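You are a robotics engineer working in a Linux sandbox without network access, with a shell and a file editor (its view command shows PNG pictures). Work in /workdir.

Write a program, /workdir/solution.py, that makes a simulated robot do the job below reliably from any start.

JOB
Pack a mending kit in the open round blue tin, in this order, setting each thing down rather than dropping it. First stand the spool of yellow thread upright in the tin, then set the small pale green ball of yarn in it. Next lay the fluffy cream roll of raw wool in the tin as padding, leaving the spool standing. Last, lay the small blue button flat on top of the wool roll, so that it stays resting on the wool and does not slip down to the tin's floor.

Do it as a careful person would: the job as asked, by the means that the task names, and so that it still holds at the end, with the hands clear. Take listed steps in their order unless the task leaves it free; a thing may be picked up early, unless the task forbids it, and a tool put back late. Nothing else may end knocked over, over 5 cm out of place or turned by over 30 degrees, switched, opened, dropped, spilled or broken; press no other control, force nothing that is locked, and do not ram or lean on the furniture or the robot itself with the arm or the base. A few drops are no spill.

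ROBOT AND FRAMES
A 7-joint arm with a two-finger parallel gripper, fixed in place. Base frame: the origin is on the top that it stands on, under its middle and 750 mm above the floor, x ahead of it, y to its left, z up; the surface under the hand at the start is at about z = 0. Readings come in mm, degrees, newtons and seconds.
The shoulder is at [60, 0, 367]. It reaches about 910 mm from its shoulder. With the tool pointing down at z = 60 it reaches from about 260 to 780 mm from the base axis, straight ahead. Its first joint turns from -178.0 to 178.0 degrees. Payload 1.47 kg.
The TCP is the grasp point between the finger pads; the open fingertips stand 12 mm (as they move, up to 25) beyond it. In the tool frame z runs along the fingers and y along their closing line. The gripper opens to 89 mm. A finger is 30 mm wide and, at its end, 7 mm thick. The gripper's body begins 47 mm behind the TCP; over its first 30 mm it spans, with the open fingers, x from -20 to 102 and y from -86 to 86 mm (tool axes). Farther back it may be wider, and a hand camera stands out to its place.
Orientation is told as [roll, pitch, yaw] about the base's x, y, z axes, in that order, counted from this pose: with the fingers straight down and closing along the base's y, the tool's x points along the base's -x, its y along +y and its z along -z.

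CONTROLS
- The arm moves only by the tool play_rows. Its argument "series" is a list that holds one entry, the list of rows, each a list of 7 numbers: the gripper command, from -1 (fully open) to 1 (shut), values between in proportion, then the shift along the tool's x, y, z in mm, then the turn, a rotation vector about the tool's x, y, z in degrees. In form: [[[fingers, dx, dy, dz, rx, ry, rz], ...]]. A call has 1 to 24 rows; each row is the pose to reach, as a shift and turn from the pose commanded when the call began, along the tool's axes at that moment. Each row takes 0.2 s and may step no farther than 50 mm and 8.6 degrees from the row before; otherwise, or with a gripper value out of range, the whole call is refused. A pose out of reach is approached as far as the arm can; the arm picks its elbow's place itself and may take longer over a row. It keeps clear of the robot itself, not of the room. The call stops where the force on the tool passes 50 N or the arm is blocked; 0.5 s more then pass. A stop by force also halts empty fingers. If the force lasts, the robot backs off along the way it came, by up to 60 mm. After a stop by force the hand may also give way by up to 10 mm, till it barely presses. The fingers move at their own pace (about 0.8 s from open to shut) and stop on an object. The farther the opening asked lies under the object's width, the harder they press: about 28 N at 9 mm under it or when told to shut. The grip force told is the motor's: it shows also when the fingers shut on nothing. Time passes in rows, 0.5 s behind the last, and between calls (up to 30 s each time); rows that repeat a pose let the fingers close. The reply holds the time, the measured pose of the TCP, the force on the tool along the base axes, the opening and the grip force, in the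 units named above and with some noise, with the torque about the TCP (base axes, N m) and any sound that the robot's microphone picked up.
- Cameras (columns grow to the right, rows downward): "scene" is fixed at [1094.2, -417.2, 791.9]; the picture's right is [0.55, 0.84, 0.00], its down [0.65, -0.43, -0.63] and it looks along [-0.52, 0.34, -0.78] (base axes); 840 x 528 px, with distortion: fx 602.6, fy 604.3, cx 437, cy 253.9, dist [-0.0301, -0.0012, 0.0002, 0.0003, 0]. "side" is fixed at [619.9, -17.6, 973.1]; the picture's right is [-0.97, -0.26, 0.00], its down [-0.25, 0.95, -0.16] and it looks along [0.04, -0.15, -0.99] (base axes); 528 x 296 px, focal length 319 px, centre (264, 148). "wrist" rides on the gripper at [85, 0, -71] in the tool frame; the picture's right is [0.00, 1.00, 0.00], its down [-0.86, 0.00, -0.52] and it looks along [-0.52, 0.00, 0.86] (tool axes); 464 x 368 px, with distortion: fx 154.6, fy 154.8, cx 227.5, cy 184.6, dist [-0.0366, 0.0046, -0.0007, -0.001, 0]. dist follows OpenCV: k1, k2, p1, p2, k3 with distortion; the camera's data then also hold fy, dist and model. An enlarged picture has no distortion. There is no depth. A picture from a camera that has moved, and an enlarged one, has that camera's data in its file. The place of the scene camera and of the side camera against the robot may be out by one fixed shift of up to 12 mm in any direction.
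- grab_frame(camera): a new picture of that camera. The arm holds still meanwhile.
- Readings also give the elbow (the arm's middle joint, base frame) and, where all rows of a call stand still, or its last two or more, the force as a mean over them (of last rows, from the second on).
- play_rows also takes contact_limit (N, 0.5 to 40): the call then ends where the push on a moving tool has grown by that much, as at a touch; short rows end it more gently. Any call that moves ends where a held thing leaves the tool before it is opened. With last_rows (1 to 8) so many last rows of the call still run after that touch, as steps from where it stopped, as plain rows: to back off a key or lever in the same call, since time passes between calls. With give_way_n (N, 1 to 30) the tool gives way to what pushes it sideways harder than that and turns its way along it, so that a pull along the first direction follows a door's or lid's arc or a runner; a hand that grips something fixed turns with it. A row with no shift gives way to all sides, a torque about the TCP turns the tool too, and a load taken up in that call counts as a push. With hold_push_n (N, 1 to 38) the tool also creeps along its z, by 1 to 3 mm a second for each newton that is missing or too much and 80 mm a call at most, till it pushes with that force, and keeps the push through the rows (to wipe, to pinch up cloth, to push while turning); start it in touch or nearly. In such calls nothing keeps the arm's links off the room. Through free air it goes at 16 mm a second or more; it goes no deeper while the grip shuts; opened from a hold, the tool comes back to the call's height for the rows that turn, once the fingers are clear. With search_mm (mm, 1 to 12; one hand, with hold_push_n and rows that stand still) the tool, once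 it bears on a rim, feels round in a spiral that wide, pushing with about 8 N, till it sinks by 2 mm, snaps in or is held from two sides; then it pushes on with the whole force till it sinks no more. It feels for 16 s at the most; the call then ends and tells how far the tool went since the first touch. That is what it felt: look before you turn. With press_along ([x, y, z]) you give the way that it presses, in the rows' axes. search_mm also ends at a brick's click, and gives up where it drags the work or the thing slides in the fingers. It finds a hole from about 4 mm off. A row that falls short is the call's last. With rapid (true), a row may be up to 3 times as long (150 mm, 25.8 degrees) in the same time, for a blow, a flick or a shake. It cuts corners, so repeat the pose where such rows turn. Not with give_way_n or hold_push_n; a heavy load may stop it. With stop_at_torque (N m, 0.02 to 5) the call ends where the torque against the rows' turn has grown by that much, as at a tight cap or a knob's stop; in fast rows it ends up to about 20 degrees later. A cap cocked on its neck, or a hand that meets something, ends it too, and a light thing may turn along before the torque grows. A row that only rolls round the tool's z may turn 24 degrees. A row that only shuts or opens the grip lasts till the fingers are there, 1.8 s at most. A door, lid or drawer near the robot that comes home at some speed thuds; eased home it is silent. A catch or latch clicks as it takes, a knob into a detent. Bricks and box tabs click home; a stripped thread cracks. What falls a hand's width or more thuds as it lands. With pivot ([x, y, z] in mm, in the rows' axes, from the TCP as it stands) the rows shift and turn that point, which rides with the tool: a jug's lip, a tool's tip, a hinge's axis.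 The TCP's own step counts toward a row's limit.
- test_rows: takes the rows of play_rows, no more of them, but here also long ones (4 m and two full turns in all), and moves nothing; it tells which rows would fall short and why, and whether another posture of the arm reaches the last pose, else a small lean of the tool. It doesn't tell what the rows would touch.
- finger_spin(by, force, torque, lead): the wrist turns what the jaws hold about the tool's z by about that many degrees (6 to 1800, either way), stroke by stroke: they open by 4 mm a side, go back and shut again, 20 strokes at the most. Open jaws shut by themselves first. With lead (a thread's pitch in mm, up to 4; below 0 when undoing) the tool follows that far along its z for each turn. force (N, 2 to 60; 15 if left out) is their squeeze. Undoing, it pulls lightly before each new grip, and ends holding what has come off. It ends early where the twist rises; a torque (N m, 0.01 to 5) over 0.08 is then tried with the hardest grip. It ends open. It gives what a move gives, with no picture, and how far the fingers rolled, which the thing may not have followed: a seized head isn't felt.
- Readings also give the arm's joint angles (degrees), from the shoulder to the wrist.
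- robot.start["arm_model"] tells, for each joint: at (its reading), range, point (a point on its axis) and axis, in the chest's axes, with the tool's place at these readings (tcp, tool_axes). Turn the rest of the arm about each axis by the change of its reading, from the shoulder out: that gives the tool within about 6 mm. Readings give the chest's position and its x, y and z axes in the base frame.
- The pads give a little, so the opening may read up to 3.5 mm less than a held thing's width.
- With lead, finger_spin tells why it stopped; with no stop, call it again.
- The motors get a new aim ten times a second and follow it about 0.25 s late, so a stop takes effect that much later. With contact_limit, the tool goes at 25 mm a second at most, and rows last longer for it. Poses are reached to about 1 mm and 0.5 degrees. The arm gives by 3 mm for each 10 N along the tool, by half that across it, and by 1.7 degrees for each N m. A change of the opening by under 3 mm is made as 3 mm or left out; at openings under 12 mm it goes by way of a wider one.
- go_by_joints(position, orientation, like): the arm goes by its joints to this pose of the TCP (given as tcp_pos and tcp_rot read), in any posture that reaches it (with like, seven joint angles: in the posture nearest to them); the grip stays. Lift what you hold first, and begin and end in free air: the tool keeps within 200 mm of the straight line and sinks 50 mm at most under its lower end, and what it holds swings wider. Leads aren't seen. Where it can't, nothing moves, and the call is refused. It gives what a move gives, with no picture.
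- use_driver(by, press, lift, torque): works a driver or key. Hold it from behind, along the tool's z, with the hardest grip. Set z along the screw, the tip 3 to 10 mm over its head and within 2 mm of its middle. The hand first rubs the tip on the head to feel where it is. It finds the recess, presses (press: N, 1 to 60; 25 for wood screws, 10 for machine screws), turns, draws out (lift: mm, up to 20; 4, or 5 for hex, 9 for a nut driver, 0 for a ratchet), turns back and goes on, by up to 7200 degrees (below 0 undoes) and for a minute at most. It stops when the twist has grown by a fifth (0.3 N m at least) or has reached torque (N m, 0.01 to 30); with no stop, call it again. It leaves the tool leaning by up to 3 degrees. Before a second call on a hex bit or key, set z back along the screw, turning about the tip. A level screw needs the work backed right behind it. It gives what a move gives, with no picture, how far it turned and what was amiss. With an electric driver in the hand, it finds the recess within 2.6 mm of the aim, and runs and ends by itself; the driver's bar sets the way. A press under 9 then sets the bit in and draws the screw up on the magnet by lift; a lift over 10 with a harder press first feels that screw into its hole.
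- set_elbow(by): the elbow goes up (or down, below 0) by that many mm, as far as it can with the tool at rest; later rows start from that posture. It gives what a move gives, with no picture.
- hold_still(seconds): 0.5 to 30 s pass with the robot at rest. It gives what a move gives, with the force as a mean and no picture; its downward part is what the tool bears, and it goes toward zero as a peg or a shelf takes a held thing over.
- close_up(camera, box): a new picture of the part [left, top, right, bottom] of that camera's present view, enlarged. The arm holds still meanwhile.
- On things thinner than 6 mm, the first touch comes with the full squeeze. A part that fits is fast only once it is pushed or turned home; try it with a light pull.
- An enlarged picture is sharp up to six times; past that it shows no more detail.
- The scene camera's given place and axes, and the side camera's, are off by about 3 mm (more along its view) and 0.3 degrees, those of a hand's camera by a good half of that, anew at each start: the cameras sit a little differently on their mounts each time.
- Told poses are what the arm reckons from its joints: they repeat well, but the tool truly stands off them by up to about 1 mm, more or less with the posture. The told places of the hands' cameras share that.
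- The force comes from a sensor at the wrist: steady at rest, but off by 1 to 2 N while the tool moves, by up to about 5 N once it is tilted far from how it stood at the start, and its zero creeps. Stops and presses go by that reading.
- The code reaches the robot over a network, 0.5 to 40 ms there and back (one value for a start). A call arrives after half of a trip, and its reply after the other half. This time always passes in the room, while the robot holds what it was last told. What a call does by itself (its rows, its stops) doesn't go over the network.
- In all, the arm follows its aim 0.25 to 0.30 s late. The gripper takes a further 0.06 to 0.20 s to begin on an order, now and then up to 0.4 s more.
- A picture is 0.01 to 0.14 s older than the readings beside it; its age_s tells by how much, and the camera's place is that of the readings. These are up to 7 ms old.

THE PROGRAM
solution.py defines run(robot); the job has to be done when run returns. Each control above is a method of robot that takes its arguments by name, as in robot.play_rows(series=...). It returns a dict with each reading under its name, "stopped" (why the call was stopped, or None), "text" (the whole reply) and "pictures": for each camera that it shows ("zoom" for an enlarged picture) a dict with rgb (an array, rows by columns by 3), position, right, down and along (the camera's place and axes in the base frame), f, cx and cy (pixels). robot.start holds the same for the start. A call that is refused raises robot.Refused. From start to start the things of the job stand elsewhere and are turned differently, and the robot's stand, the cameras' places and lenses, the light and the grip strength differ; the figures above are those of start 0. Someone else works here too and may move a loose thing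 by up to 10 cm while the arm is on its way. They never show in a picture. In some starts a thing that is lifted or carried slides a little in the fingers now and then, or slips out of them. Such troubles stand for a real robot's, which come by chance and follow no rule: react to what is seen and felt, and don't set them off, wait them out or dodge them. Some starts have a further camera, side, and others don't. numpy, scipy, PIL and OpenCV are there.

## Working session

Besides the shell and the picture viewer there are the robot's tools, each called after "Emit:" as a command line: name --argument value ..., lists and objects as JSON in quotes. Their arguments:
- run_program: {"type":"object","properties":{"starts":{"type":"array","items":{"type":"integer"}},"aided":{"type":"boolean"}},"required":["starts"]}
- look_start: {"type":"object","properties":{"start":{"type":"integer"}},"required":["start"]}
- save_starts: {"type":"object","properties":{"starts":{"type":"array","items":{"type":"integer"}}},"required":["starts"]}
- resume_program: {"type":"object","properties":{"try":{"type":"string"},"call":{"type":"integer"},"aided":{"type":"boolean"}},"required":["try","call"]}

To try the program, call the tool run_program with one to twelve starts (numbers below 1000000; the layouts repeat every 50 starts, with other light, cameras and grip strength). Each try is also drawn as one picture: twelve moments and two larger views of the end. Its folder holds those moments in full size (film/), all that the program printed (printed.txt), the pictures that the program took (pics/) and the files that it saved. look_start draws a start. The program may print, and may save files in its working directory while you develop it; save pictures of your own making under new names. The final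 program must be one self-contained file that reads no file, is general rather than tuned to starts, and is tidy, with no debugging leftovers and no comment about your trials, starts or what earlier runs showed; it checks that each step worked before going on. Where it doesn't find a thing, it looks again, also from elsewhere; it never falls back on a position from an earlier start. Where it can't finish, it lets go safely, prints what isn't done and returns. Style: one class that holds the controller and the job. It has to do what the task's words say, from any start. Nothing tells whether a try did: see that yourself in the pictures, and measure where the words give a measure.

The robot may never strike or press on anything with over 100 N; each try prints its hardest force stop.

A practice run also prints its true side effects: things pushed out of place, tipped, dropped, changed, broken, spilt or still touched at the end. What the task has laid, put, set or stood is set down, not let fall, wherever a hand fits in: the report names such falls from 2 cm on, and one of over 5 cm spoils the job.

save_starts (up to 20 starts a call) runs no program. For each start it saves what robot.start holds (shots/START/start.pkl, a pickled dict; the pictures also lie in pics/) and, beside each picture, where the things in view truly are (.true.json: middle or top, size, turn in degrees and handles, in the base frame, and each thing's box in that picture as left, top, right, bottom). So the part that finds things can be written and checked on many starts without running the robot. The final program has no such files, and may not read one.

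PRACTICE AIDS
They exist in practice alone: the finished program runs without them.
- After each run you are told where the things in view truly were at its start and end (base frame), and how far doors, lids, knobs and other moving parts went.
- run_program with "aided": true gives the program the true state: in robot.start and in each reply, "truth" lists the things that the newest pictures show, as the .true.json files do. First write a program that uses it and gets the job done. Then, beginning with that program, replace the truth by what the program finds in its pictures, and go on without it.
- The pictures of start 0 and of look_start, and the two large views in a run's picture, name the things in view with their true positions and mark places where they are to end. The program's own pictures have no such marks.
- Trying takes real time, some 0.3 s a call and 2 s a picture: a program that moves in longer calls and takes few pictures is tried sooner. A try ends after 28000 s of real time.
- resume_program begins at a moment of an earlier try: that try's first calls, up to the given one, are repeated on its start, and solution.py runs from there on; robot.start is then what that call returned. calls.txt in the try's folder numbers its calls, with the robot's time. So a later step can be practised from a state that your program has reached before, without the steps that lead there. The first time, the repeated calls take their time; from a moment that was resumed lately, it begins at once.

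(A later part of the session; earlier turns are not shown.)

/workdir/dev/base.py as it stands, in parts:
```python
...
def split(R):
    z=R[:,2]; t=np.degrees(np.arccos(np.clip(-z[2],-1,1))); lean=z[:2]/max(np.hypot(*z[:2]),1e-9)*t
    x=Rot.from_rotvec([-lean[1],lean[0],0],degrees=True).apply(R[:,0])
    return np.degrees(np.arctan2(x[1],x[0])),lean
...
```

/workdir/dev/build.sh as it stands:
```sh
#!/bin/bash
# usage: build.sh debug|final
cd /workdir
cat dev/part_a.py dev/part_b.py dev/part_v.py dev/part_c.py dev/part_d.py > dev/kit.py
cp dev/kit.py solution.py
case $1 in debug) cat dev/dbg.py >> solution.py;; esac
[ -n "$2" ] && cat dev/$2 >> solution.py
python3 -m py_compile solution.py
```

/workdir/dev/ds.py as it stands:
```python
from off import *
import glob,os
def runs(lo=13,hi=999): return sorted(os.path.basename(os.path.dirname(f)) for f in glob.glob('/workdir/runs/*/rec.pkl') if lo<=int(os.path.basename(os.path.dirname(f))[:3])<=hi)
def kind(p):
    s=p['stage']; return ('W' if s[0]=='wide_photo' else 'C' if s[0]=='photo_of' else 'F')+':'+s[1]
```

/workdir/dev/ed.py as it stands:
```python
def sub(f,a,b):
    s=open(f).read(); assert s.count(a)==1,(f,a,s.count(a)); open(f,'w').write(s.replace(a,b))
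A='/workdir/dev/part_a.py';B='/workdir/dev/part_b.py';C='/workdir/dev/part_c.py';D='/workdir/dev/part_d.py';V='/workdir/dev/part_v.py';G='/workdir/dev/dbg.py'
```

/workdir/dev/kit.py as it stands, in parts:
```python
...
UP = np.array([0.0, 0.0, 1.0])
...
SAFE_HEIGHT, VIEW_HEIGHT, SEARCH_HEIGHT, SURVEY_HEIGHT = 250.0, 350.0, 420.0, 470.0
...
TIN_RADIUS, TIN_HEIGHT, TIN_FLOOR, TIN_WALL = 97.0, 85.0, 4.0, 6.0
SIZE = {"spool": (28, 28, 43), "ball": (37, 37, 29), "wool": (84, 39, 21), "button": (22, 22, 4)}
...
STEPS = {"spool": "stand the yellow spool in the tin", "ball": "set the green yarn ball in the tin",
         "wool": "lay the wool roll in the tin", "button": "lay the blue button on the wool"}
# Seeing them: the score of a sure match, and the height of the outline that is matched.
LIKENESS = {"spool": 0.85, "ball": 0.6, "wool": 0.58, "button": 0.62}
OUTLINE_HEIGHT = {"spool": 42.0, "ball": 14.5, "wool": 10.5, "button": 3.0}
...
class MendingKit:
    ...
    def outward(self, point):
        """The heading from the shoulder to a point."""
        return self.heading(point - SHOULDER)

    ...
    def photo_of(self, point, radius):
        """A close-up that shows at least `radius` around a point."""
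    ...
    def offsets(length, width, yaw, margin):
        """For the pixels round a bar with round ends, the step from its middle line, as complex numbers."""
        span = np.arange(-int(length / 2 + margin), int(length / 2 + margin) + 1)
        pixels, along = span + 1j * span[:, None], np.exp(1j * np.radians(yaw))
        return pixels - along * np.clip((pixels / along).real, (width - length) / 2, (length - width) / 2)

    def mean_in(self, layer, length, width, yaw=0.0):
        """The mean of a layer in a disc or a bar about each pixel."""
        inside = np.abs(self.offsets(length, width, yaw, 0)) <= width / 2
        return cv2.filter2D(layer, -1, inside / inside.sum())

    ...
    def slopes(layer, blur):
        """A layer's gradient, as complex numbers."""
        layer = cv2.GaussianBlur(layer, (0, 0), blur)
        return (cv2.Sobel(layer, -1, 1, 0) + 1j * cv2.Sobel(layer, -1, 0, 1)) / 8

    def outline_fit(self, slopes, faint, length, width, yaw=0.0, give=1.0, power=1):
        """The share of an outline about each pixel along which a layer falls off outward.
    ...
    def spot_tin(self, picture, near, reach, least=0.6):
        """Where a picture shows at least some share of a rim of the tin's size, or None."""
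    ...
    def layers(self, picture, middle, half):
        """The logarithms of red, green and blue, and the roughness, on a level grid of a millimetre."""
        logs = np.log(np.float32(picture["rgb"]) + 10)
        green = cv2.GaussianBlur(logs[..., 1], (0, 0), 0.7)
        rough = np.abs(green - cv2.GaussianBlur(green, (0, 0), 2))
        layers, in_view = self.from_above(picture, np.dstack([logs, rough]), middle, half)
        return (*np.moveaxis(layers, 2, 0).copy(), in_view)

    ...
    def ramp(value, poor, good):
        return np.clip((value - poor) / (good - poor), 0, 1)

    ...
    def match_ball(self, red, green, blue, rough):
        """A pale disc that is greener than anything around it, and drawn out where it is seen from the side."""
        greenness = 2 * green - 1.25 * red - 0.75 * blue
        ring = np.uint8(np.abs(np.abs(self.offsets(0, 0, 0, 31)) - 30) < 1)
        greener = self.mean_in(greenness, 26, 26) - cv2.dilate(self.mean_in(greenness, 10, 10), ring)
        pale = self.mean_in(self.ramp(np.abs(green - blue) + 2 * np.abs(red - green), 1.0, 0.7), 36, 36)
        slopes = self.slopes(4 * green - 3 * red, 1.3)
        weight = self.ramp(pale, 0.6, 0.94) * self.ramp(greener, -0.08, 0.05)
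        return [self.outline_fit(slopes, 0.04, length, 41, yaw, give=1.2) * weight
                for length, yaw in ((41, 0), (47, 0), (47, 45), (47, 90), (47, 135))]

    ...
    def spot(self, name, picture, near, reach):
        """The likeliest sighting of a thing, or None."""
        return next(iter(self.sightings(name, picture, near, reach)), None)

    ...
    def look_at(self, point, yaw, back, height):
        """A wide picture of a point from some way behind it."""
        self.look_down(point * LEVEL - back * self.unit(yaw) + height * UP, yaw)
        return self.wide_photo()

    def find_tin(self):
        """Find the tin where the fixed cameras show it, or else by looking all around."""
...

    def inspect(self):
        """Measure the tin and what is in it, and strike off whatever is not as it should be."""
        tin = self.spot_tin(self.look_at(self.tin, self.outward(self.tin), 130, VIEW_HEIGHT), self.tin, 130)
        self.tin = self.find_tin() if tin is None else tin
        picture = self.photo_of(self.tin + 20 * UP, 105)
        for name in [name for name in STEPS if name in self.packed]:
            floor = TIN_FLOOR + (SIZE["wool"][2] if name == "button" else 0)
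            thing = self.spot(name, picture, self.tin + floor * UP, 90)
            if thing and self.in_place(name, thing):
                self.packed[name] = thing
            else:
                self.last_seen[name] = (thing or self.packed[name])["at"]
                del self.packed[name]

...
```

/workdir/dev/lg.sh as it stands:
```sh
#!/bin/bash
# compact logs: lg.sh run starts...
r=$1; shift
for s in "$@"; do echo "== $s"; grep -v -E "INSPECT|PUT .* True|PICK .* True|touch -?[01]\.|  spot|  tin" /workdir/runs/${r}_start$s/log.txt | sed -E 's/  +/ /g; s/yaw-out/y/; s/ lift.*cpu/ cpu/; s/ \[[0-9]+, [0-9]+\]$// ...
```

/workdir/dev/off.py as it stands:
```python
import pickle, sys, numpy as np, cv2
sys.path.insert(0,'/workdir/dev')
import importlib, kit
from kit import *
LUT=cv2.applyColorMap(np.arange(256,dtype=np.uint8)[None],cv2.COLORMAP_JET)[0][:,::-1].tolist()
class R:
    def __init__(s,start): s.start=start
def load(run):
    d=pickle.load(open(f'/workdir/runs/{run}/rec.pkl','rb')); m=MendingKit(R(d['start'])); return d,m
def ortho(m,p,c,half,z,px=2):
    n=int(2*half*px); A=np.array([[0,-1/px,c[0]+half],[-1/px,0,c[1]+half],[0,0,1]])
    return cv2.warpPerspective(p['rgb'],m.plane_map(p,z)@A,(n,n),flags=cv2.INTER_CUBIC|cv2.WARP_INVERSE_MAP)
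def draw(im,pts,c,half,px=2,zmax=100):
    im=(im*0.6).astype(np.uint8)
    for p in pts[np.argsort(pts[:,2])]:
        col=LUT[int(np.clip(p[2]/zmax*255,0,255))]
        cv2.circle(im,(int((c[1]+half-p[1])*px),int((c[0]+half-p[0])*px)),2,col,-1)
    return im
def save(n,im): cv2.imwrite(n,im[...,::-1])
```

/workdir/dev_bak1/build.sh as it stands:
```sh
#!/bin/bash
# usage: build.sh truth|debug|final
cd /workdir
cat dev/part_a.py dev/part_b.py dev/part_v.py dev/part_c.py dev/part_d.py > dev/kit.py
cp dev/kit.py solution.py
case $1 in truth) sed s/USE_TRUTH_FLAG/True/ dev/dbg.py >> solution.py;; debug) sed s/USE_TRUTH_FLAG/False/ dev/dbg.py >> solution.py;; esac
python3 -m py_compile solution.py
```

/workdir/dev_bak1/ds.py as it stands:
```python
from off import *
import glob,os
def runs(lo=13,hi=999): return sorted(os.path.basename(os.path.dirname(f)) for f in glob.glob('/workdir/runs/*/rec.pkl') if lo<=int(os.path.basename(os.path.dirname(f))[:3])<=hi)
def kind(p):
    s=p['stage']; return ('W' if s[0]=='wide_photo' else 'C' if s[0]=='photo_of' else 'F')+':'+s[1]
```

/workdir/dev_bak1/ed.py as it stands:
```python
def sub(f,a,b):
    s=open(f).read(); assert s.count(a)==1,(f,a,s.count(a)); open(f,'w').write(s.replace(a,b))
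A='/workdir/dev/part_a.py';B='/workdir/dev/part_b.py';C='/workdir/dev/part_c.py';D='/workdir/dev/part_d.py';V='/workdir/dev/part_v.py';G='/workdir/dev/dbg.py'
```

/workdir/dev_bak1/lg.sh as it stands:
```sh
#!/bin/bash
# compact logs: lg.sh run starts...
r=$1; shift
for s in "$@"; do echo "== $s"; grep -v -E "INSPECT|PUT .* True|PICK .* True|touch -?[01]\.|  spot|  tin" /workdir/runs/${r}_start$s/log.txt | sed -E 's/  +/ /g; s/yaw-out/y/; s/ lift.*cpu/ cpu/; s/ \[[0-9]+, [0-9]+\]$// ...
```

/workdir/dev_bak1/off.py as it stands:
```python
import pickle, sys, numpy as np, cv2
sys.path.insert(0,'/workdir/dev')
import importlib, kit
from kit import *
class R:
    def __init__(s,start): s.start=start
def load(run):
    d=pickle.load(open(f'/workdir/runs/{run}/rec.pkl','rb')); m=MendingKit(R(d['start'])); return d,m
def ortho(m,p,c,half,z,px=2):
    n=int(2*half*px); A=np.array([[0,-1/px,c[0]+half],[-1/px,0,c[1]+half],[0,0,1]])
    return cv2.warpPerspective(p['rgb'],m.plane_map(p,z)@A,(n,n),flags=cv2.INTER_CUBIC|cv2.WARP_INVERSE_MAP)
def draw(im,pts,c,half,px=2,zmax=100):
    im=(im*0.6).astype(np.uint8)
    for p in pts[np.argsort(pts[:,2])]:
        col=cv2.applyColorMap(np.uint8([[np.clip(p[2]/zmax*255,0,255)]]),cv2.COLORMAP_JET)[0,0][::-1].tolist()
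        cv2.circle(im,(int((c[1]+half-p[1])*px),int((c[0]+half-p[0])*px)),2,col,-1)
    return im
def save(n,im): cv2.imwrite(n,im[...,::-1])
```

```bash
cd /workdir/dev; python3 - <<'E'
from ed import *
sub(V,"        slopes = self.slopes(4 * green - 3 * red, 1.3)\n","        slopes = self.slopes(green + 4 * greenness, 1.3)\n")
sub(A,'"ball": 0.6,','"ball": 0.66,')
E
./build.sh debug; export OMP_NUM_THREADS=1 OPENBLAS_NUM_THREADS=1; for n in spool button; do echo $n; timeout 270 python3 z5.py $n; done
```

```text
spool
C:pick30       now              n  45 true [0.04 0.06 0.08 0.95] false [0. 0. 0. 0.]
C:study80      now              n  55 true [0.95 0.96 0.96 0.97] false [0.86 0.97 0.98 0.98]
W:look_at250   now              n  55 true [0.94 0.94 0.95 0.96] false [0.97 0.98 0.98 0.98]
W:look_at400   now              n  40 true [0.74 0.91 0.92 0.94] false [0.97 0.97 0.98 0.98]
absent         now              n   6 true [ 0.  0. -0. -0.] false [0.17 0.19 0.19 0.19]
inspect        now              n 235 true [0.8  0.89 0.92 0.95] false [0.29 0.45 0.52 0.57]
button
C:pick30       now              n  35 true [0.   0.02 0.81 0.84] false [0. 0. 0. 0.]
C:study80      now              n  42 true [0.83 0.84 0.87 0.88] false [0.   0.1  0.23 0.34]
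W:look_at250   now              n  42 true [0.77 0.78 0.81 0.83] false [0.36 0.4  0.43 0.45]
W:look_at400   now              n  36 true [0.74 0.77 0.78 0.8 ] false [0.39 0.42 0.43 0.43]
absent         now              n 185 true [0. 0. 0. 0.] false [0.09 0.18 0.21 0.23]
inspect        now              n  56 true [0.73 0.75 0.76 0.78] false [0.09 0.16 0.19 0.23]
```

```bash
cd /workdir/dev; export OMP_NUM_THREADS=1 OPENBLAS_NUM_THREADS=1; timeout 1500 python3 z5.py wool
```

```text
C:pick30       now              n  33 true [0.63 0.63 0.66 0.7 ] false [0. 0. 0. 0.]
C:study80      now              n  37 true [0.64 0.65 0.66 0.71] false [0.33 0.38 0.39 0.4 ]
W:look_at250   now              n  37 true [0.53 0.54 0.57 0.68] false [0.44 0.46 0.49 0.5 ]
W:look_at400   now              n  37 true [0.42 0.5  0.56 0.66] false [0.49 0.53 0.55 0.55]
absent         now              n 126 true [0. 0. 0. 0.] false [0.34 0.39 0.41 0.44]
inspect        now              n 115 true [0.53 0.58 0.6  0.66] false [0.47 0.53 0.55 0.55]
```

```bash
cd /workdir/dev; export OMP_NUM_THREADS=1 OPENBLAS_NUM_THREADS=1; cat > z6.py <<'E'
from ds import *
from multiprocessing import Pool
cv2.setNumThreads(1)
name='wool'; kinds=sys.argv[1].split(','); data=[o for o in pickle.load(open('cache2.pkl','rb')) if o['name']==name and o['k'] in kinds]
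seen=set(); keep=[]
for o in data:
    if (o['run'],o['k']) not in seen: keep.append(o); seen.add((o['run'],o['k']))
data=keep
class M(MendingKit):
    def wool(self, red, green, blue, rough, g, L, W, blur=1.5):
        fibres = cv2.medianBlur(np.uint8(255 * self.ramp(np.log(rough + 0.01), -4.6, -2.3)), 15) / np.float32(255)
        slopes = self.slopes(np.minimum(green - red, -0.25) + fibres + g*green, blur)
        pale = self.ramp(self.mean_in(red - blue, 30, 30), 1.2, 0.65)
        return [self.outline_fit(slopes, 0.02, L, W, yaw, give=2) * pale for yaw in range(0, 180, 10)]
m=M(R({}))
V={str(x):(lambda L,x=x:m.wool(*L,*x)) for x in eval(sys.argv[2])}
def one(o):
    mid=o['near']+OUTLINE_HEIGHT[name]*UP; reach=o['reach']
    *L,iv=m.layers(o['p'],mid,reach+55)
    off=m.offsets(0,0,0,reach+55); ok=iv*(np.abs(off)<=reach)
    if o['t'] is None: dist=np.abs(off)*0+999
    else: q=o['t']-o['near']; dist=np.abs(off-(q[0]+1j*q[1]))
    r={}
    for k,f in V.items():
        s=np.array(f(L)).max(0)*ok
        r[k]=(float((s*(dist<12)).max()),float((s*(dist>45)).max()))
    return r
with Pool(2) as P: res=P.map(one,data,4)
for kk in kinds:
    for v in V:
        a=np.array([r[v] for o,r in zip(data,res) if o['k']==kk])
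        print('%-14s %-22s n %3d true'%(kk,v,len(a)),np.percentile(a[:,0],[0,3,10,50]).round(2),'false',np.percentile(a[:,1],[50,90,97,100]).round(2))
E
timeout 570 python3 z6.py inspect,absent,C:study80 "[(0,100,51),(0.3,100,51),(0.3,96,47),(0.6,96,47),(0,96,47),(0,100,51,2.5)]"
```

```text
inspect        (0, 100, 51)           n  57 true [0.54 0.58 0.6  0.65] false [0.35 0.39 0.4  0.43]
inspect        (0.3, 100, 51)         n  57 true [0.53 0.55 0.58 0.65] false [0.36 0.4  0.42 0.43]
inspect        (0.3, 96, 47)          n  57 true [0.54 0.57 0.58 0.65] false [0.4  0.44 0.46 0.48]
inspect        (0.6, 96, 47)          n  57 true [0.51 0.55 0.58 0.65] false [0.42 0.46 0.48 0.5 ]
inspect        (0, 96, 47)            n  57 true [0.53 0.54 0.57 0.62] false [0.39 0.42 0.44 0.45]
inspect        (0, 100, 51, 2.5)      n  57 true [0.53 0.58 0.61 0.67] false [0.36 0.4  0.42 0.44]
absent         (0, 100, 51)           n  59 true [0. 0. 0. 0.] false [0.27 0.31 0.34 0.35]
absent         (0.3, 100, 51)         n  59 true [0. 0. 0. 0.] false [0.28 0.34 0.37 0.39]
absent         (0.3, 96, 47)          n  59 true [0. 0. 0. 0.] false [0.29 0.35 0.38 0.39]
absent         (0.6, 96, 47)          n  59 true [0. 0. 0. 0.] false [0.35 0.38 0.4  0.42]
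absent         (0, 96, 47)            n  59 true [0. 0. 0. 0.] false [0.29 0.31 0.34 0.37]
absent         (0, 100, 51, 2.5)      n  59 true [0. 0. 0. 0.] false [0.28 0.31 0.35 0.36]
C:study80      (0, 100, 51)           n  37 true [0.64 0.65 0.66 0.71] false [0.19 0.26 0.3  0.31]
C:study80      (0.3, 100, 51)         n  37 true [0.62 0.63 0.65 0.7 ] false [0.19 0.31 0.32 0.36]
C:study80      (0.3, 96, 47)          n  37 true [0.65 0.66 0.68 0.72] false [0.19 0.26 0.29 0.31]
C:study80      (0.6, 96, 47)          n  37 true [0.65 0.66 0.68 0.72] false [0.19 0.28 0.31 0.34]
C:study80      (0, 96, 47)            n  37 true [0.64 0.65 0.67 0.71] false [0.18 0.23 0.25 0.27]
C:study80      (0, 100, 51, 2.5)      n  37 true [0.67 0.67 0.69 0.73] false [0.2  0.25 0.31 0.32]
```

```bash
cd /workdir/dev; python3 - <<'E'
from ed import *
sub(D if 'def inspect' in open(D).read() else C,'''        tin = self.spot_tin(self.look_at(self.tin, self.outward(self.tin), 130, VIEW_HEIGHT), self.tin, 130)
        self.tin = self.find_tin() if tin is None else tin
        picture = self.photo_of(self.tin + 20 * UP, 105)
        for name in [name for name in STEPS if name in self.packed]:
            floor = TIN_FLOOR + (SIZE["wool"][2] if name == "button" else 0)
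            thing = self.spot(name, picture, self.tin + floor * UP, 90)
''','''        wide = self.look_at(self.tin, self.outward(self.tin), 130, VIEW_HEIGHT)
        tin = self.spot_tin(wide, self.tin, 130)
        self.tin = self.find_tin() if tin is None else tin
        close = self.photo_of(self.tin + 20 * UP, 105)
        for name in [name for name in STEPS if name in self.packed]:
            near = self.tin + (TIN_FLOOR + (SIZE["wool"][2] if name == "button" else 0)) * UP
            thing = self.spot(name, close, near, 90) or self.spot(name, wide, near, 90)
''')
E
./build.sh debug; grep -l SLIDE ../runs/*/log.txt | wc -l; grep -h SLIDE ../runs/*/log.txt | cut -c1-170 | head; N=12 ./lg.sh 029 68 74 77
```

```text
13
131.6 SLIDE spool [-6.1 -0.4 29.6] -> [-6.4  0.6 29.9] tilt 1 7 gap 27.5 tcp [710.8 -35.2 175.6]
133.4 SLIDE spool [-6.4  0.6 29.9] -> [-6.2  0.2 29.6] tilt 7 1 gap 27.5 tcp [688.7 -17.5 174.5]
57.8 SLIDE spool [-9.4 -1.8 18.7] -> [-9.2  0.5 19. ] tilt 0 10 gap 27.6 tcp [523.4 449.1 170.9]
59.8 SLIDE spool [-9.2  0.5 19. ] -> [-9.3  0.6 19.1] tilt 10 1 gap 27.6 tcp [483.5 464.4 169.5]
42.1 SLIDE spool [-5.2 -0.1 20.5] -> [-5.5  0.4 20.4] tilt 0 9 gap 27.3 tcp [425.1 465.  172. ]
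44.0 SLIDE spool [-5.5  0.4 20.4] -> [-6.1  0.4 20.6] tilt 9 1 gap 27.3 tcp [390.1 461.8 171. ]
42.8 SLIDE spool [-5.8  0.  30.6] -> [-5.9  0.4 30.4] tilt 0 39 gap 27.6 tcp [472.8 468.6 175.6]
46.8 SLIDE spool [-5.9  0.4 30.4] -> [-5.5 -0.3 31. ] tilt 39 1 gap 27.6 tcp [388.2 463.  173.8]
179.7 SLIDE wool [-5.   0.6 24.3] -> [-4.8  1.2 24.8] tilt 0 7 gap 40.3 tcp [693.4 -65.2  77.6]
172.0 SLIDE wool [-7.9 -0.3 17.9] -> [-7.8 -0.5 18. ] tilt 0 9 gap 41.5 tcp [456.4 456.9  73.6]
== 68
33.5 lens error [1.2 2.2]
50.1 way spool y -8 lean 18 gap 44 cost 0.7 total 1.0 least 7.6 spare 10 [665.8 484.4 44.1] cpu 2.5
64.1 PICK spool False gap 44.4 
79.2 way spool y -136 lean 28 gap 44 cost 4.2 total 4.3 least 16.9 spare 17 [712.8 406.9 42.8] cpu 3.5
108.6 way spool y -95 lean 28 gap 38 cost 0.2 total 0.7 least 7.4 spare 122 [428.7 463.4 46.8] cpu 3.3
163.7 way ball y -112 lean 0 gap 52 cost 0.6 total 10.0 least 1.5 spare 14 [322.7 652.2 27.9] cpu 4.6
263.0 way wool y -1 lean 0 gap 49 cost 1.6 total 5.2 least 8.4 spare 91 [486. 457.8 30. ] cpu 16.6
== 74
34.0 lens error [-0.5 0.8]
64.3 PICK spool False gap 44.0 
81.2 way spool y -24 lean 39 gap 44 cost 3.3 total 3.5 least 8.3 spare 9 [677. 537.3 41.6] cpu 2.6
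157.6 way ball y 72 lean 36 gap 52 cost 3.0 total 7.7 least 3.7 spare 37 [327.6 647.6 31.9] cpu 4.6
272.4 way wool y -14 lean 24 gap 50 cost 2.9 total 9.8 least 6.3 spare 167 [500.9 446.4 34. ] cpu 16.4
== 77
34.9 lens error [2. 0.6]
65.1 PICK spool False gap 44.0 
177.1 way ball y 64 lean 6 gap 52 cost 0.4 total 1.7 least 6.2 spare 43 [272.9 650.4 29.3] cpu 3.2
279.3 way wool y -1 lean 0 gap 49 cost 1.6 total 3.2 least 7.7 spare 125 [433.9 457.5 30. ] cpu 14.7
```

Emit:
run_program --starts '[76,79,82,84,85,86,87,101,102,104,105,106]'

```text
start 76: the program ran to its end; ended at 344 s after 181 calls; force stops 0; side effects: none; picture: runs/030_start76/film.png
truly, at the start (base frame, mm): thread spool middle [668.0, 485.0, 22.0], turned 40.0 degrees; bobbin tin middle [470.0, 430.0, 43.0], turned 0.0 degrees; small green yarn ball middle [322.0, 649.0, 14.0]; roll of raw wool middle [678.0, 212.0, 11.0], turned -11.0 degrees; button middle [648.0, 289.0, 2.0], turned 118.0 degrees; sanding block middle [370.0, 290.0, 15.0], turned 4.0 degrees; wide shed stick middle [435.0, 195.0, 4.0], turned 0.0 degrees; waxing sponge middle [520.0, 290.0, 14.0]; warp thread middle [128.0, 425.0, 23.0]; warp thread middle [123.0, 426.0, 23.0]; warp thread middle [117.0, 428.0, 23.0]; warp thread middle [113.0, 429.0, 23.0]; warp thread middle [107.0, 430.0, 23.0]; warp thread middle [102.0, 432.0, 23.0]; warp thread middle [96.0, 433.0, 23.0]; warp thread middle [92.0, 434.0, 23.0]
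truly, at the end (base frame, mm): thread spool middle [426.0, 466.0, 26.0], turned 146.0 degrees; bobbin tin middle [470.0, 430.0, 43.0], turned 0.0 degrees; small green yarn ball middle [505.0, 388.0, 18.0]; roll of raw wool middle [497.0, 445.0, 15.0], turned 46.0 degrees; button middle [497.0, 443.0, 27.0], turned 142.0 degrees; sanding block middle [370.0, 290.0, 15.0], turned 4.0 degrees; wide shed stick middle [435.0, 195.0, 4.0], turned 0.0 degrees; waxing sponge middle [520.0, 290.0, 14.0]; warp thread middle [128.0, 425.0, 23.0]; warp thread middle [123.0, 426.0, 23.0]; warp thread middle [117.0, 428.0, 23.0]; warp thread middle [113.0, 429.0, 23.0]; warp thread middle [107.0, 430.0, 23.0]; warp thread middle [102.0, 432.0, 23.0]; white skein middle [368.0, 597.0, 19.0]; warp thread middle [96.0, 433.0, 23.0]
truly, parts that move: licker-in roller turns from 0 (shut) to 360 (open) degrees: 0 at the start, 0 to 0 on the way, 0 at the end; drum carder crank turns from 0 (shut) to 360 (open) degrees: 0 at the start, 0 to 0 on the way, 0 at the end

start 79: the program ran to its end; ended at 344 s after 184 calls; force stops 0; side effects: none; picture: runs/030_start79/film.png
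truly, at the start (base frame, mm): thread spool middle [668.0, 485.0, 22.0], turned 40.0 degrees; bobbin tin middle [470.0, 430.0, 43.0], turned 0.0 degrees; small green yarn ball middle [322.0, 649.0, 14.0]; roll of raw wool middle [707.0, 272.0, 11.0], turned 130.0 degrees; button middle [638.0, 376.0, 2.0], turned -131.0 degrees; wide shed stick middle [435.0, 195.0, 4.0], turned 0.0 degrees; waxing sponge middle [520.0, 290.0, 14.0]; sanding block middle [370.0, 290.0, 15.0], turned 4.0 degrees
truly, at the end (base frame, mm): thread spool middle [424.0, 466.0, 26.0], turned 146.0 degrees; bobbin tin middle [470.0, 430.0, 43.0], turned 0.0 degrees; small green yarn ball middle [503.0, 385.0, 18.0]; roll of raw wool middle [494.0, 444.0, 15.0], turned -133.0 degrees; button middle [495.0, 447.0, 27.0], turned -94.0 degrees; sanding block middle [370.0, 290.0, 15.0], turned 4.0 degrees; wide shed stick middle [435.0, 195.0, 4.0], turned 0.0 degrees; waxing sponge middle [520.0, 290.0, 14.0]; warp thread middle [128.0, 425.0, 23.0]; warp thread middle [123.0, 426.0, 23.0]; warp thread middle [117.0, 428.0, 23.0]; warp thread middle [113.0, 429.0, 23.0]; warp thread middle [107.0, 430.0, 23.0]; warp thread middle [102.0, 432.0, 23.0]; warp thread middle [96.0, 433.0, 23.0]; white skein middle [368.0, 597.0, 19.0]
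truly, parts that move: licker-in roller turns from 0 (shut) to 360 (open) degrees: 0 at the start, 0 to 0 on the way, 0 at the end; drum carder crank turns from 0 (shut) to 360 (open) degrees: 0 at the start, 0 to 0 on the way, 0 at the end

start 82: the program ran to its end; ended at 365 s after 187 calls; force stops 0; side effects: none; picture: runs/030_start82/film.png
truly, at the start (base frame, mm): thread spool middle [711.0, 488.0, 22.0], turned 115.0 degrees; bobbin tin middle [470.0, 430.0, 43.0], turned 0.0 degrees; small green yarn ball middle [322.0, 649.0, 14.0]; roll of raw wool middle [698.0, 374.0, 11.0], turned -71.0 degrees; button middle [573.0, 293.0, 2.0], turned -89.0 degrees; warp thread middle [75.0, 435.0, 23.0]; warp thread middle [30.0, 433.0, 23.0]; warp thread middle [35.0, 431.0, 23.0]; warp thread middle [25.0, 434.0, 23.0]; warp thread middle [81.0, 437.0, 23.0]; warp thread middle [40.0, 430.0, 23.0]; warp thread middle [69.0, 432.0, 23.0]; warp thread middle [19.0, 435.0, 23.0]; warp thread middle [46.0, 428.0, 23.0]; warp thread middle [62.0, 429.0, 23.0]; weaving loom middle [44.0, 506.0, 13.0], turned -104.0 degrees
truly, at the end (base frame, mm): thread spool middle [436.0, 468.0, 26.0], turned -137.0 degrees; bobbin tin middle [470.0, 430.0, 43.0], turned 0.0 degrees; small green yarn ball middle [504.0, 398.0, 18.0]; roll of raw wool middle [496.0, 441.0, 15.0], turned -140.0 degrees; button middle [501.0, 443.0, 27.0], turned -45.0 degrees; sanding block middle [370.0, 290.0, 15.0], turned 4.0 degrees; wide shed stick middle [435.0, 195.0, 4.0], turned 0.0 degrees; waxing sponge middle [520.0, 290.0, 14.0]; warp thread middle [128.0, 425.0, 23.0]; warp thread middle [123.0, 426.0, 23.0]; warp thread middle [117.0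, 428.0, 23.0]; warp thread middle [113.0, 429.0, 23.0]; warp thread middle [107.0, 430.0, 23.0]; warp thread middle [102.0, 432.0, 23.0]; warp thread middle [96.0, 433.0, 23.0]; white skein middle [368.0, 597.0, 19.0]
truly, parts that move: licker-in roller turns from 0 (shut) to 360 (open) degrees: 0 at the start, 0 to 0 on the way, 0 at the end; drum carder crank turns from 0 (shut) to 360 (open) degrees: 0 at the start, 0 to 0 on the way, 0 at the end

start 84: the program ran to its end; ended at 345 s after 182 calls; force stops 0; side effects: none; picture: runs/030_start84/film.png
truly, at the start (base frame, mm): thread spool middle [652.0, 477.0, 22.0], turned -93.0 degrees; bobbin tin middle [420.0, 430.0, 43.0], turned 0.0 degrees; small green yarn ball middle [272.0, 649.0, 14.0]; roll of raw wool middle [671.0, 219.0, 11.0], turned -105.0 degrees; button middle [675.0, 299.0, 2.0], turned 121.0 degrees; warp thread middle [46.0, 433.0, 23.0]; warp thread middle [42.0, 434.0, 23.0]; warp thread middle [52.0, 432.0, 23.0]; warp thread middle [36.0, 436.0, 23.0]; warp thread middle [57.0, 430.0, 23.0]; warp thread middle [31.0, 437.0, 23.0]; warp thread middle [63.0, 429.0, 23.0]; warp thread middle [67.0, 428.0, 23.0]; warp thread middle [25.0, 435.0, 23.0]; warp thread middle [73.0, 426.0, 23.0]; warp thread middle [78.0, 425.0, 23.0]
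truly, at the end (base frame, mm): thread spool middle [374.0, 463.0, 26.0], turned 41.0 degrees; bobbin tin middle [420.0, 430.0, 43.0], turned 0.0 degrees; small green yarn ball middle [457.0, 387.0, 18.0]; roll of raw wool middle [446.0, 444.0, 15.0], turned -130.0 degrees; button middle [450.0, 447.0, 27.0], turned 103.0 degrees; sanding block middle [320.0, 290.0, 15.0], turned 4.0 degrees; wide shed stick middle [385.0, 195.0, 4.0], turned 0.0 degrees; waxing sponge middle [470.0, 290.0, 14.0]; warp thread middle [78.0, 425.0, 23.0]; warp thread middle [73.0, 426.0, 23.0]; warp thread middle [67.0, 428.0, 23.0]; warp thread middle [63.0, 429.0, 23.0]; white skein middle [318.0, 597.0, 19.0]; warp thread middle [57.0, 430.0, 23.0]; warp thread middle [52.0, 432.0, 23.0]; thread spool middle [590.0, 435.0, 22.0], turned 0.0 degrees
truly, parts that move: licker-in roller turns from 0 (shut) to 360 (open) degrees: 0 at the start, 0 to 0 on the way, 0 at the end; drum carder crank turns from 0 (shut) to 360 (open) degrees: 0 at the start, 0 to 0 on the way, 0 at the end

start 85: the program ran to its end; ended at 356 s after 188 calls; force stops 0; side effects: none; picture: runs/030_start85/film.png
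truly, at the start (base frame, mm): thread spool middle [756.0, 472.0, 22.0], turned -8.0 degrees; bobbin tin middle [520.0, 430.0, 43.0], turned 0.0 degrees; small green yarn ball middle [372.0, 649.0, 14.0]; roll of raw wool middle [715.0, 260.0, 11.0], turned -95.0 degrees; button middle [734.0, 170.0, 2.0], turned -7.0 degrees; wide shed stick middle [485.0, 195.0, 4.0], turned 0.0 degrees; sanding block middle [420.0, 290.0, 15.0], turned 4.0 degrees; waxing sponge middle [570.0, 290.0, 14.0]
truly, at the end (base frame, mm): thread spool middle [478.0, 469.0, 26.0], turned 90.0 degrees; bobbin tin middle [520.0, 430.0, 43.0], turned 0.0 degrees; small green yarn ball middle [551.0, 384.0, 18.0]; roll of raw wool middle [548.0, 442.0, 15.0], turned -137.0 degrees; button middle [553.0, 446.0, 27.0], turned 21.0 degrees; sanding block middle [420.0, 290.0, 15.0], turned 4.0 degrees; wide shed stick middle [485.0, 195.0, 4.0], turned 0.0 degrees; waxing sponge middle [570.0, 290.0, 14.0]; warp thread middle [178.0, 425.0, 23.0]; warp thread middle [173.0, 426.0, 23.0]; warp thread middle [167.0, 428.0, 23.0]; warp thread middle [163.0, 429.0, 23.0]; warp thread middle [157.0, 430.0, 23.0]; warp thread middle [152.0, 432.0, 23.0]; warp thread middle [146.0, 433.0, 23.0]; white skein middle [418.0, 597.0, 19.0]
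truly, parts that move: licker-in roller turns from 0 (shut) to 360 (open) degrees: 0 at the start, 0 to 0 on the way, 0 at the end; drum carder crank turns from 0 (shut) to 360 (open) degrees: 0 at the start, 0 to 0 on the way, 0 at the end

start 86: the program ran to its end; ended at 844 s after 381 calls; force stops 0; side effects: none; picture: runs/030_start86/film.png
truly, at the start (base frame, mm): thread spool middle [678.0, 460.0, 22.0], turned 7.0 degrees; bobbin tin middle [420.0, 430.0, 43.0], turned 0.0 degrees; small green yarn ball middle [272.0, 649.0, 14.0]; roll of raw wool middle [678.0, 393.0, 11.0], turned 30.0 degrees; button middle [413.0, 288.0, 2.0], turned -167.0 degrees; waxing sponge middle [470.0, 290.0, 14.0]; sanding block middle [320.0, 290.0, 15.0], turned 4.0 degrees; wide shed stick middle [385.0, 195.0, 4.0], turned 0.0 degrees; thread spool middle [590.0, 435.0, 22.0], turned 0.0 degrees; thread spool middle [590.0, 535.0, 22.0], turned 80.0 degrees; white skein middle [318.0, 597.0, 19.0]; thick straw skein middle [444.0, 633.0, 27.0]; small red skein middle [413.0, 639.0, 8.0]; licker-in roller middle [828.0, 336.0, 79.0], turned to 0.0 degrees (shut 0.0, open 360.0)
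truly, at the end (base frame, mm): thread spool middle [413.0, 440.0, 26.0], turned -177.0 degrees; bobbin tin middle [420.0, 430.0, 43.0], turned 0.0 degrees; small green yarn ball middle [457.0, 389.0, 18.0]; roll of raw wool middle [684.0, 388.0, 11.0], turned 13.0 degrees; button middle [413.0, 288.0, 2.0], turned -167.0 degrees; sanding block middle [320.0, 290.0, 15.0], turned 4.0 degrees; wide shed stick middle [385.0, 195.0, 4.0], turned 0.0 degrees; waxing sponge middle [470.0, 290.0, 14.0]; warp thread middle [78.0, 425.0, 23.0]; warp thread middle [73.0, 426.0, 23.0]; warp thread middle [67.0, 428.0, 23.0]; warp thread middle [63.0, 429.0, 23.0]; white skein middle [318.0, 597.0, 19.0]; warp thread middle [57.0, 430.0, 23.0]; warp thread middle [52.0, 432.0, 23.0]; thread spool middle [590.0, 435.0, 22.0], turned 0.0 degrees
truly, parts that move: licker-in roller turns from 0 (shut) to 360 (open) degrees: 0 at the start, 0 to 0 on the way, 0 at the end; drum carder crank turns from 0 (shut) to 360 (open) degrees: 0 at the start, 0 to 0 on the way, 0 at the end
Stopped: too many tries with the wool
Not done: lay the wool roll in the tin
Not done: lay the blue button on the wool

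start 87: the program ran to its end; ended at 392 s after 204 calls; force stops 0; side effects: none; picture: runs/030_start87/film.png
truly, at the start (base frame, mm): thread spool middle [713.0, 474.0, 22.0], turned 12.0 degrees; bobbin tin middle [470.0, 430.0, 43.0], turned 0.0 degrees; small green yarn ball middle [322.0, 649.0, 14.0]; roll of raw wool middle [694.0, 168.0, 11.0], turned 62.0 degrees; button middle [597.0, 458.0, 2.0], turned -16.0 degrees; wide shed stick middle [435.0, 195.0, 4.0], turned 0.0 degrees; waxing sponge middle [520.0, 290.0, 14.0]; sanding block middle [370.0, 290.0, 15.0], turned 4.0 degrees; thread spool middle [640.0, 435.0, 22.0], turned 0.0 degrees; thread spool middle [640.0, 535.0, 22.0], turned 80.0 degrees
truly, at the end (base frame, mm): thread spool middle [425.0, 467.0, 26.0], turned 122.0 degrees; bobbin tin middle [470.0, 430.0, 43.0], turned 0.0 degrees; small green yarn ball middle [503.0, 401.0, 18.0]; roll of raw wool middle [497.0, 458.0, 15.0], turned -149.0 degrees; button middle [503.0, 462.0, 27.0], turned -2.0 degrees; sanding block middle [370.0, 290.0, 15.0], turned 4.0 degrees; wide shed stick middle [435.0, 195.0, 4.0], turned 0.0 degrees; waxing sponge middle [520.0, 290.0, 14.0]; warp thread middle [128.0, 425.0, 23.0]; warp thread middle [123.0, 426.0, 23.0]; warp thread middle [117.0, 428.0, 23.0]; warp thread middle [113.0, 429.0, 23.0]; warp thread middle [107.0, 430.0, 23.0]; warp thread middle [102.0, 432.0, 23.0]; white skein middle [368.0, 597.0, 19.0]; warp thread middle [96.0, 433.0, 23.0]
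truly, parts that move: licker-in roller turns from 0 (shut) to 360 (open) degrees: 0 at the start, 0 to 0 on the way, 0 at the end; drum carder crank turns from 0 (shut) to 360 (open) degrees: 0 at the start, 0 to 0 on the way, 0 at the end

start 101: the program ran to its end; ended at 362 s after 181 calls; force stops 0; side effects: none; picture: runs/030_start101/film.png
truly, at the start (base frame, mm): thread spool middle [717.0, 469.0, 22.0], turned 94.0 degrees; bobbin tin middle [470.0, 430.0, 43.0], turned 0.0 degrees; small green yarn ball middle [322.0, 649.0, 14.0]; roll of raw wool middle [666.0, 320.0, 11.0], turned 42.0 degrees; button middle [674.0, 163.0, 2.0], turned 75.0 degrees; waxing sponge middle [520.0, 290.0, 14.0]; sanding block middle [370.0, 290.0, 15.0], turned 4.0 degrees; wide shed stick middle [435.0, 195.0, 4.0], turned 0.0 degrees; thread spool middle [640.0, 435.0, 22.0], turned 0.0 degrees; thread spool middle [640.0, 535.0, 22.0], turned 80.0 degrees; white skein middle [368.0, 597.0, 19.0]; thick straw skein middle [494.0, 633.0, 27.0]; warp thread middle [128.0, 425.0, 23.0]; warp thread middle [123.0, 426.0, 23.0]; warp thread middle [117.0, 428.0, 23.0]; small red skein middle [463.0, 639.0, 8.0]
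truly, at the end (base frame, mm): thread spool middle [437.0, 481.0, 26.0], turned -143.0 degrees; bobbin tin middle [470.0, 431.0, 43.0], turned 0.0 degrees; small green yarn ball middle [491.0, 399.0, 18.0]; roll of raw wool middle [496.0, 458.0, 15.0], turned 31.0 degrees; button middle [495.0, 458.0, 27.0], turned 93.0 degrees; sanding block middle [370.0, 290.0, 15.0], turned 4.0 degrees; wide shed stick middle [435.0, 195.0, 4.0], turned 0.0 degrees; waxing sponge middle [520.0, 290.0, 14.0]; warp thread middle [128.0, 425.0, 23.0]; warp thread middle [123.0, 426.0, 23.0]; warp thread middle [117.0, 428.0, 23.0]; warp thread middle [113.0, 429.0, 23.0]; warp thread middle [107.0, 430.0, 23.0]; warp thread middle [102.0, 432.0, 23.0]; white skein middle [368.0, 597.0, 19.0]; warp thread middle [96.0, 433.0, 23.0]
truly, parts that move: licker-in roller turns from 0 (shut) to 360 (open) degrees: 0 at the start, 0 to 0 on the way, 0 at the end; drum carder crank turns from 0 (shut) to 360 (open) degrees: 0 at the start, 0 to 0 on the way, 0 at the end

start 102: the program ran to its end; ended at 162 s after 139 calls; force stops 0; side effects: none; picture: runs/030_start102/film.png
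truly, at the start (base frame, mm): thread spool middle [718.0, 485.0, 22.0], turned 40.0 degrees; bobbin tin middle [520.0, 430.0, 43.0], turned 0.0 degrees; small green yarn ball middle [372.0, 649.0, 14.0]; roll of raw wool middle [755.0, 369.0, 11.0], turned -175.0 degrees; button middle [691.0, 207.0, 2.0], turned -48.0 degrees; sanding block middle [420.0, 290.0, 15.0], turned 4.0 degrees; wide shed stick middle [485.0, 195.0, 4.0], turned 0.0 degrees; waxing sponge middle [570.0, 290.0, 14.0]; warp thread middle [178.0, 425.0, 23.0]; warp thread middle [173.0, 426.0, 23.0]; warp thread middle [167.0, 428.0, 23.0]; warp thread middle [163.0, 429.0, 23.0]; warp thread middle [157.0, 430.0, 23.0]; warp thread middle [152.0, 432.0, 23.0]; warp thread middle [146.0, 433.0, 23.0]; warp thread middle [142.0, 434.0, 23.0]
truly, at the end (base frame, mm): thread spool middle [806.0, 455.0, 22.0], turned 46.0 degrees; bobbin tin middle [520.0, 430.0, 43.0], turned 0.0 degrees; small green yarn ball middle [372.0, 649.0, 14.0]; roll of raw wool middle [755.0, 369.0, 11.0], turned -175.0 degrees; button middle [691.0, 207.0, 2.0], turned -48.0 degrees; thread spool middle [690.0, 435.0, 22.0], turned 0.0 degrees; waxing sponge middle [570.0, 290.0, 14.0]; thread spool middle [690.0, 535.0, 22.0], turned 80.0 degrees; drum carder crank middle [933.0, 440.0, 106.0], turned to 0.0 degrees (shut 0.0, open 360.0); licker-in roller middle [928.0, 336.0, 79.0], turned to 0.0 degrees (shut 0.0, open 360.0); sanding block middle [420.0, 290.0, 15.0], turned 4.0 degrees; wide shed stick middle [485.0, 195.0, 4.0], turned 0.0 degrees; thick straw skein middle [544.0, 633.0, 27.0]
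truly, parts that move: licker-in roller turns from 0 (shut) to 360 (open) degrees: 0 at the start, 0 to 0 on the way, 0 at the end; drum carder crank turns from 0 (shut) to 360 (open) degrees: 0 at the start, 0 to 0 on the way, 0 at the end
Stopped: too many tries with the spool
Not done: stand the yellow spool in the tin
Not done: set the green yarn ball in the tin
Not done: lay the wool roll in the tin
Not done: lay the blue button on the wool

start 104: the program ran to its end; ended at 350 s after 187 calls; force stops 0; side effects: none; picture: runs/030_start104/film.png
truly, at the start (base frame, mm): thread spool middle [752.0, 482.0, 22.0], turned 83.0 degrees; bobbin tin middle [520.0, 430.0, 43.0], turned 0.0 degrees; small green yarn ball middle [372.0, 649.0, 14.0]; roll of raw wool middle [750.0, 184.0, 11.0], turned 81.0 degrees; button middle [640.0, 274.0, 2.0], turned -133.0 degrees; warp thread middle [152.0, 432.0, 23.0]; warp thread middle [157.0, 430.0, 23.0]; warp thread middle [146.0, 433.0, 23.0]; warp thread middle [142.0, 434.0, 23.0]; warp thread middle [163.0, 429.0, 23.0]; warp thread middle [167.0, 428.0, 23.0]; warp thread middle [136.0, 436.0, 23.0]; warp thread middle [131.0, 437.0, 23.0]; warp thread middle [173.0, 426.0, 23.0]; warp thread middle [178.0, 425.0, 23.0]; warp thread middle [125.0, 435.0, 23.0]
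truly, at the end (base frame, mm): thread spool middle [478.0, 468.0, 26.0], turned -179.0 degrees; bobbin tin middle [520.0, 430.0, 43.0], turned 0.0 degrees; small green yarn ball middle [552.0, 383.0, 18.0]; roll of raw wool middle [549.0, 444.0, 15.0], turned 43.0 degrees; button middle [548.0, 442.0, 27.0], turned -110.0 degrees; sanding block middle [420.0, 290.0, 15.0], turned 4.0 degrees; wide shed stick middle [485.0, 195.0, 4.0], turned 0.0 degrees; waxing sponge middle [570.0, 290.0, 14.0]; warp thread middle [178.0, 425.0, 23.0]; warp thread middle [173.0, 426.0, 23.0]; warp thread middle [167.0, 428.0, 23.0]; warp thread middle [163.0, 429.0, 23.0]; warp thread middle [157.0, 430.0, 23.0]; warp thread middle [152.0, 432.0, 23.0]; warp thread middle [146.0, 433.0, 23.0]; white skein middle [418.0, 597.0, 19.0]
truly, parts that move: licker-in roller turns from 0 (shut) to 360 (open) degrees: 0 at the start, 0 to 0 on the way, 0 at the end; drum carder crank turns from 0 (shut) to 360 (open) degrees: 0 at the start, 0 to 0 on the way, 0 at the end

start 105: the program ran to its end; ended at 356 s after 183 calls; force stops 0; side effects: none; picture: runs/030_start105/film.png
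truly, at the start (base frame, mm): thread spool middle [692.0, 485.0, 22.0], turned -138.0 degrees; bobbin tin middle [470.0, 430.0, 43.0], turned 0.0 degrees; small green yarn ball middle [322.0, 649.0, 14.0]; roll of raw wool middle [714.0, 395.0, 11.0], turned -69.0 degrees; button middle [629.0, 159.0, 2.0], turned -41.0 degrees; warp thread middle [81.0, 437.0, 23.0]; warp thread middle [86.0, 436.0, 23.0]; warp thread middle [92.0, 434.0, 23.0]; warp thread middle [96.0, 433.0, 23.0]; warp thread middle [75.0, 435.0, 23.0]; warp thread middle [102.0, 432.0, 23.0]; warp thread middle [107.0, 430.0, 23.0]; warp thread middle [69.0, 432.0, 23.0]; warp thread middle [113.0, 429.0, 23.0]; warp thread middle [117.0, 428.0, 23.0]; warp thread middle [62.0, 429.0, 23.0]
truly, at the end (base frame, mm): thread spool middle [426.0, 468.0, 26.0], turned -23.0 degrees; bobbin tin middle [470.0, 430.0, 43.0], turned 0.0 degrees; small green yarn ball middle [491.0, 397.0, 18.0]; roll of raw wool middle [497.0, 456.0, 15.0], turned -137.0 degrees; button middle [501.0, 461.0, 27.0], turned -9.0 degrees; sanding block middle [370.0, 290.0, 15.0], turned 4.0 degrees; wide shed stick middle [435.0, 195.0, 4.0], turned 0.0 degrees; waxing sponge middle [520.0, 290.0, 14.0]; warp thread middle [128.0, 425.0, 23.0]; warp thread middle [123.0, 426.0, 23.0]; warp thread middle [117.0, 428.0, 23.0]; warp thread middle [113.0, 429.0, 23.0]; warp thread middle [107.0, 430.0, 23.0]; warp thread middle [102.0, 432.0, 23.0]; warp thread middle [96.0, 433.0, 23.0]; white skein middle [368.0, 597.0, 19.0]
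truly, parts that move: licker-in roller turns from 0 (shut) to 360 (open) degrees: 0 at the start, 0 to 0 on the way, 0 at the end; drum carder crank turns from 0 (shut) to 360 (open) degrees: 0 at the start, 0 to 0 on the way, 0 at the end

start 106: the program ran to its end; ended at 386 s after 195 calls; force stops 0; side effects: none; picture: runs/030_start106/film.png
truly, at the start (base frame, mm): thread spool middle [663.0, 487.0, 22.0], turned 97.0 degrees; bobbin tin middle [420.0, 430.0, 43.0], turned 0.0 degrees; small green yarn ball middle [272.0, 649.0, 14.0]; roll of raw wool middle [598.0, 300.0, 11.0], turned 74.0 degrees; button middle [679.0, 426.0, 2.0], turned 167.0 degrees; warp thread middle [78.0, 425.0, 23.0]; warp thread middle [73.0, 426.0, 23.0]; warp thread middle [67.0, 428.0, 23.0]; warp thread middle [63.0, 429.0, 23.0]; warp thread middle [57.0, 430.0, 23.0]; warp thread middle [52.0, 432.0, 23.0]; warp thread middle [46.0, 433.0, 23.0]; warp thread middle [42.0, 434.0, 23.0]; warp thread middle [36.0, 436.0, 23.0]; warp thread middle [31.0, 437.0, 23.0]; warp thread middle [25.0, 435.0, 23.0]
truly, at the end (base frame, mm): thread spool middle [376.0, 462.0, 26.0], turned -122.0 degrees; bobbin tin middle [420.0, 430.0, 43.0], turned 0.0 degrees; small green yarn ball middle [458.0, 387.0, 18.0]; roll of raw wool middle [448.0, 445.0, 15.0], turned 51.0 degrees; button middle [439.0, 433.0, 27.0], turned 176.0 degrees; sanding block middle [320.0, 290.0, 15.0], turned 4.0 degrees; wide shed stick middle [385.0, 195.0, 4.0], turned 0.0 degrees; waxing sponge middle [470.0, 290.0, 14.0]; warp thread middle [78.0, 425.0, 23.0]; warp thread middle [73.0, 426.0, 23.0]; warp thread middle [67.0, 428.0, 23.0]; warp thread middle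 [63.0, 429.0, 23.0]; white skein middle [318.0, 597.0, 19.0]; warp thread middle [57.0, 430.0, 23.0]; warp thread middle [52.0, 432.0, 23.0]; thread spool middle [590.0, 435.0, 22.0], turned 0.0 degrees
truly, parts that move: licker-in roller turns from 0 (shut) to 360 (open) degrees: 0 at the start, 0 to 0 on the way, 0 at the end; drum carder crank turns from 0 (shut) to 360 (open) degrees: 0 at the start, 0 to 0 on the way, 0 at the end
```

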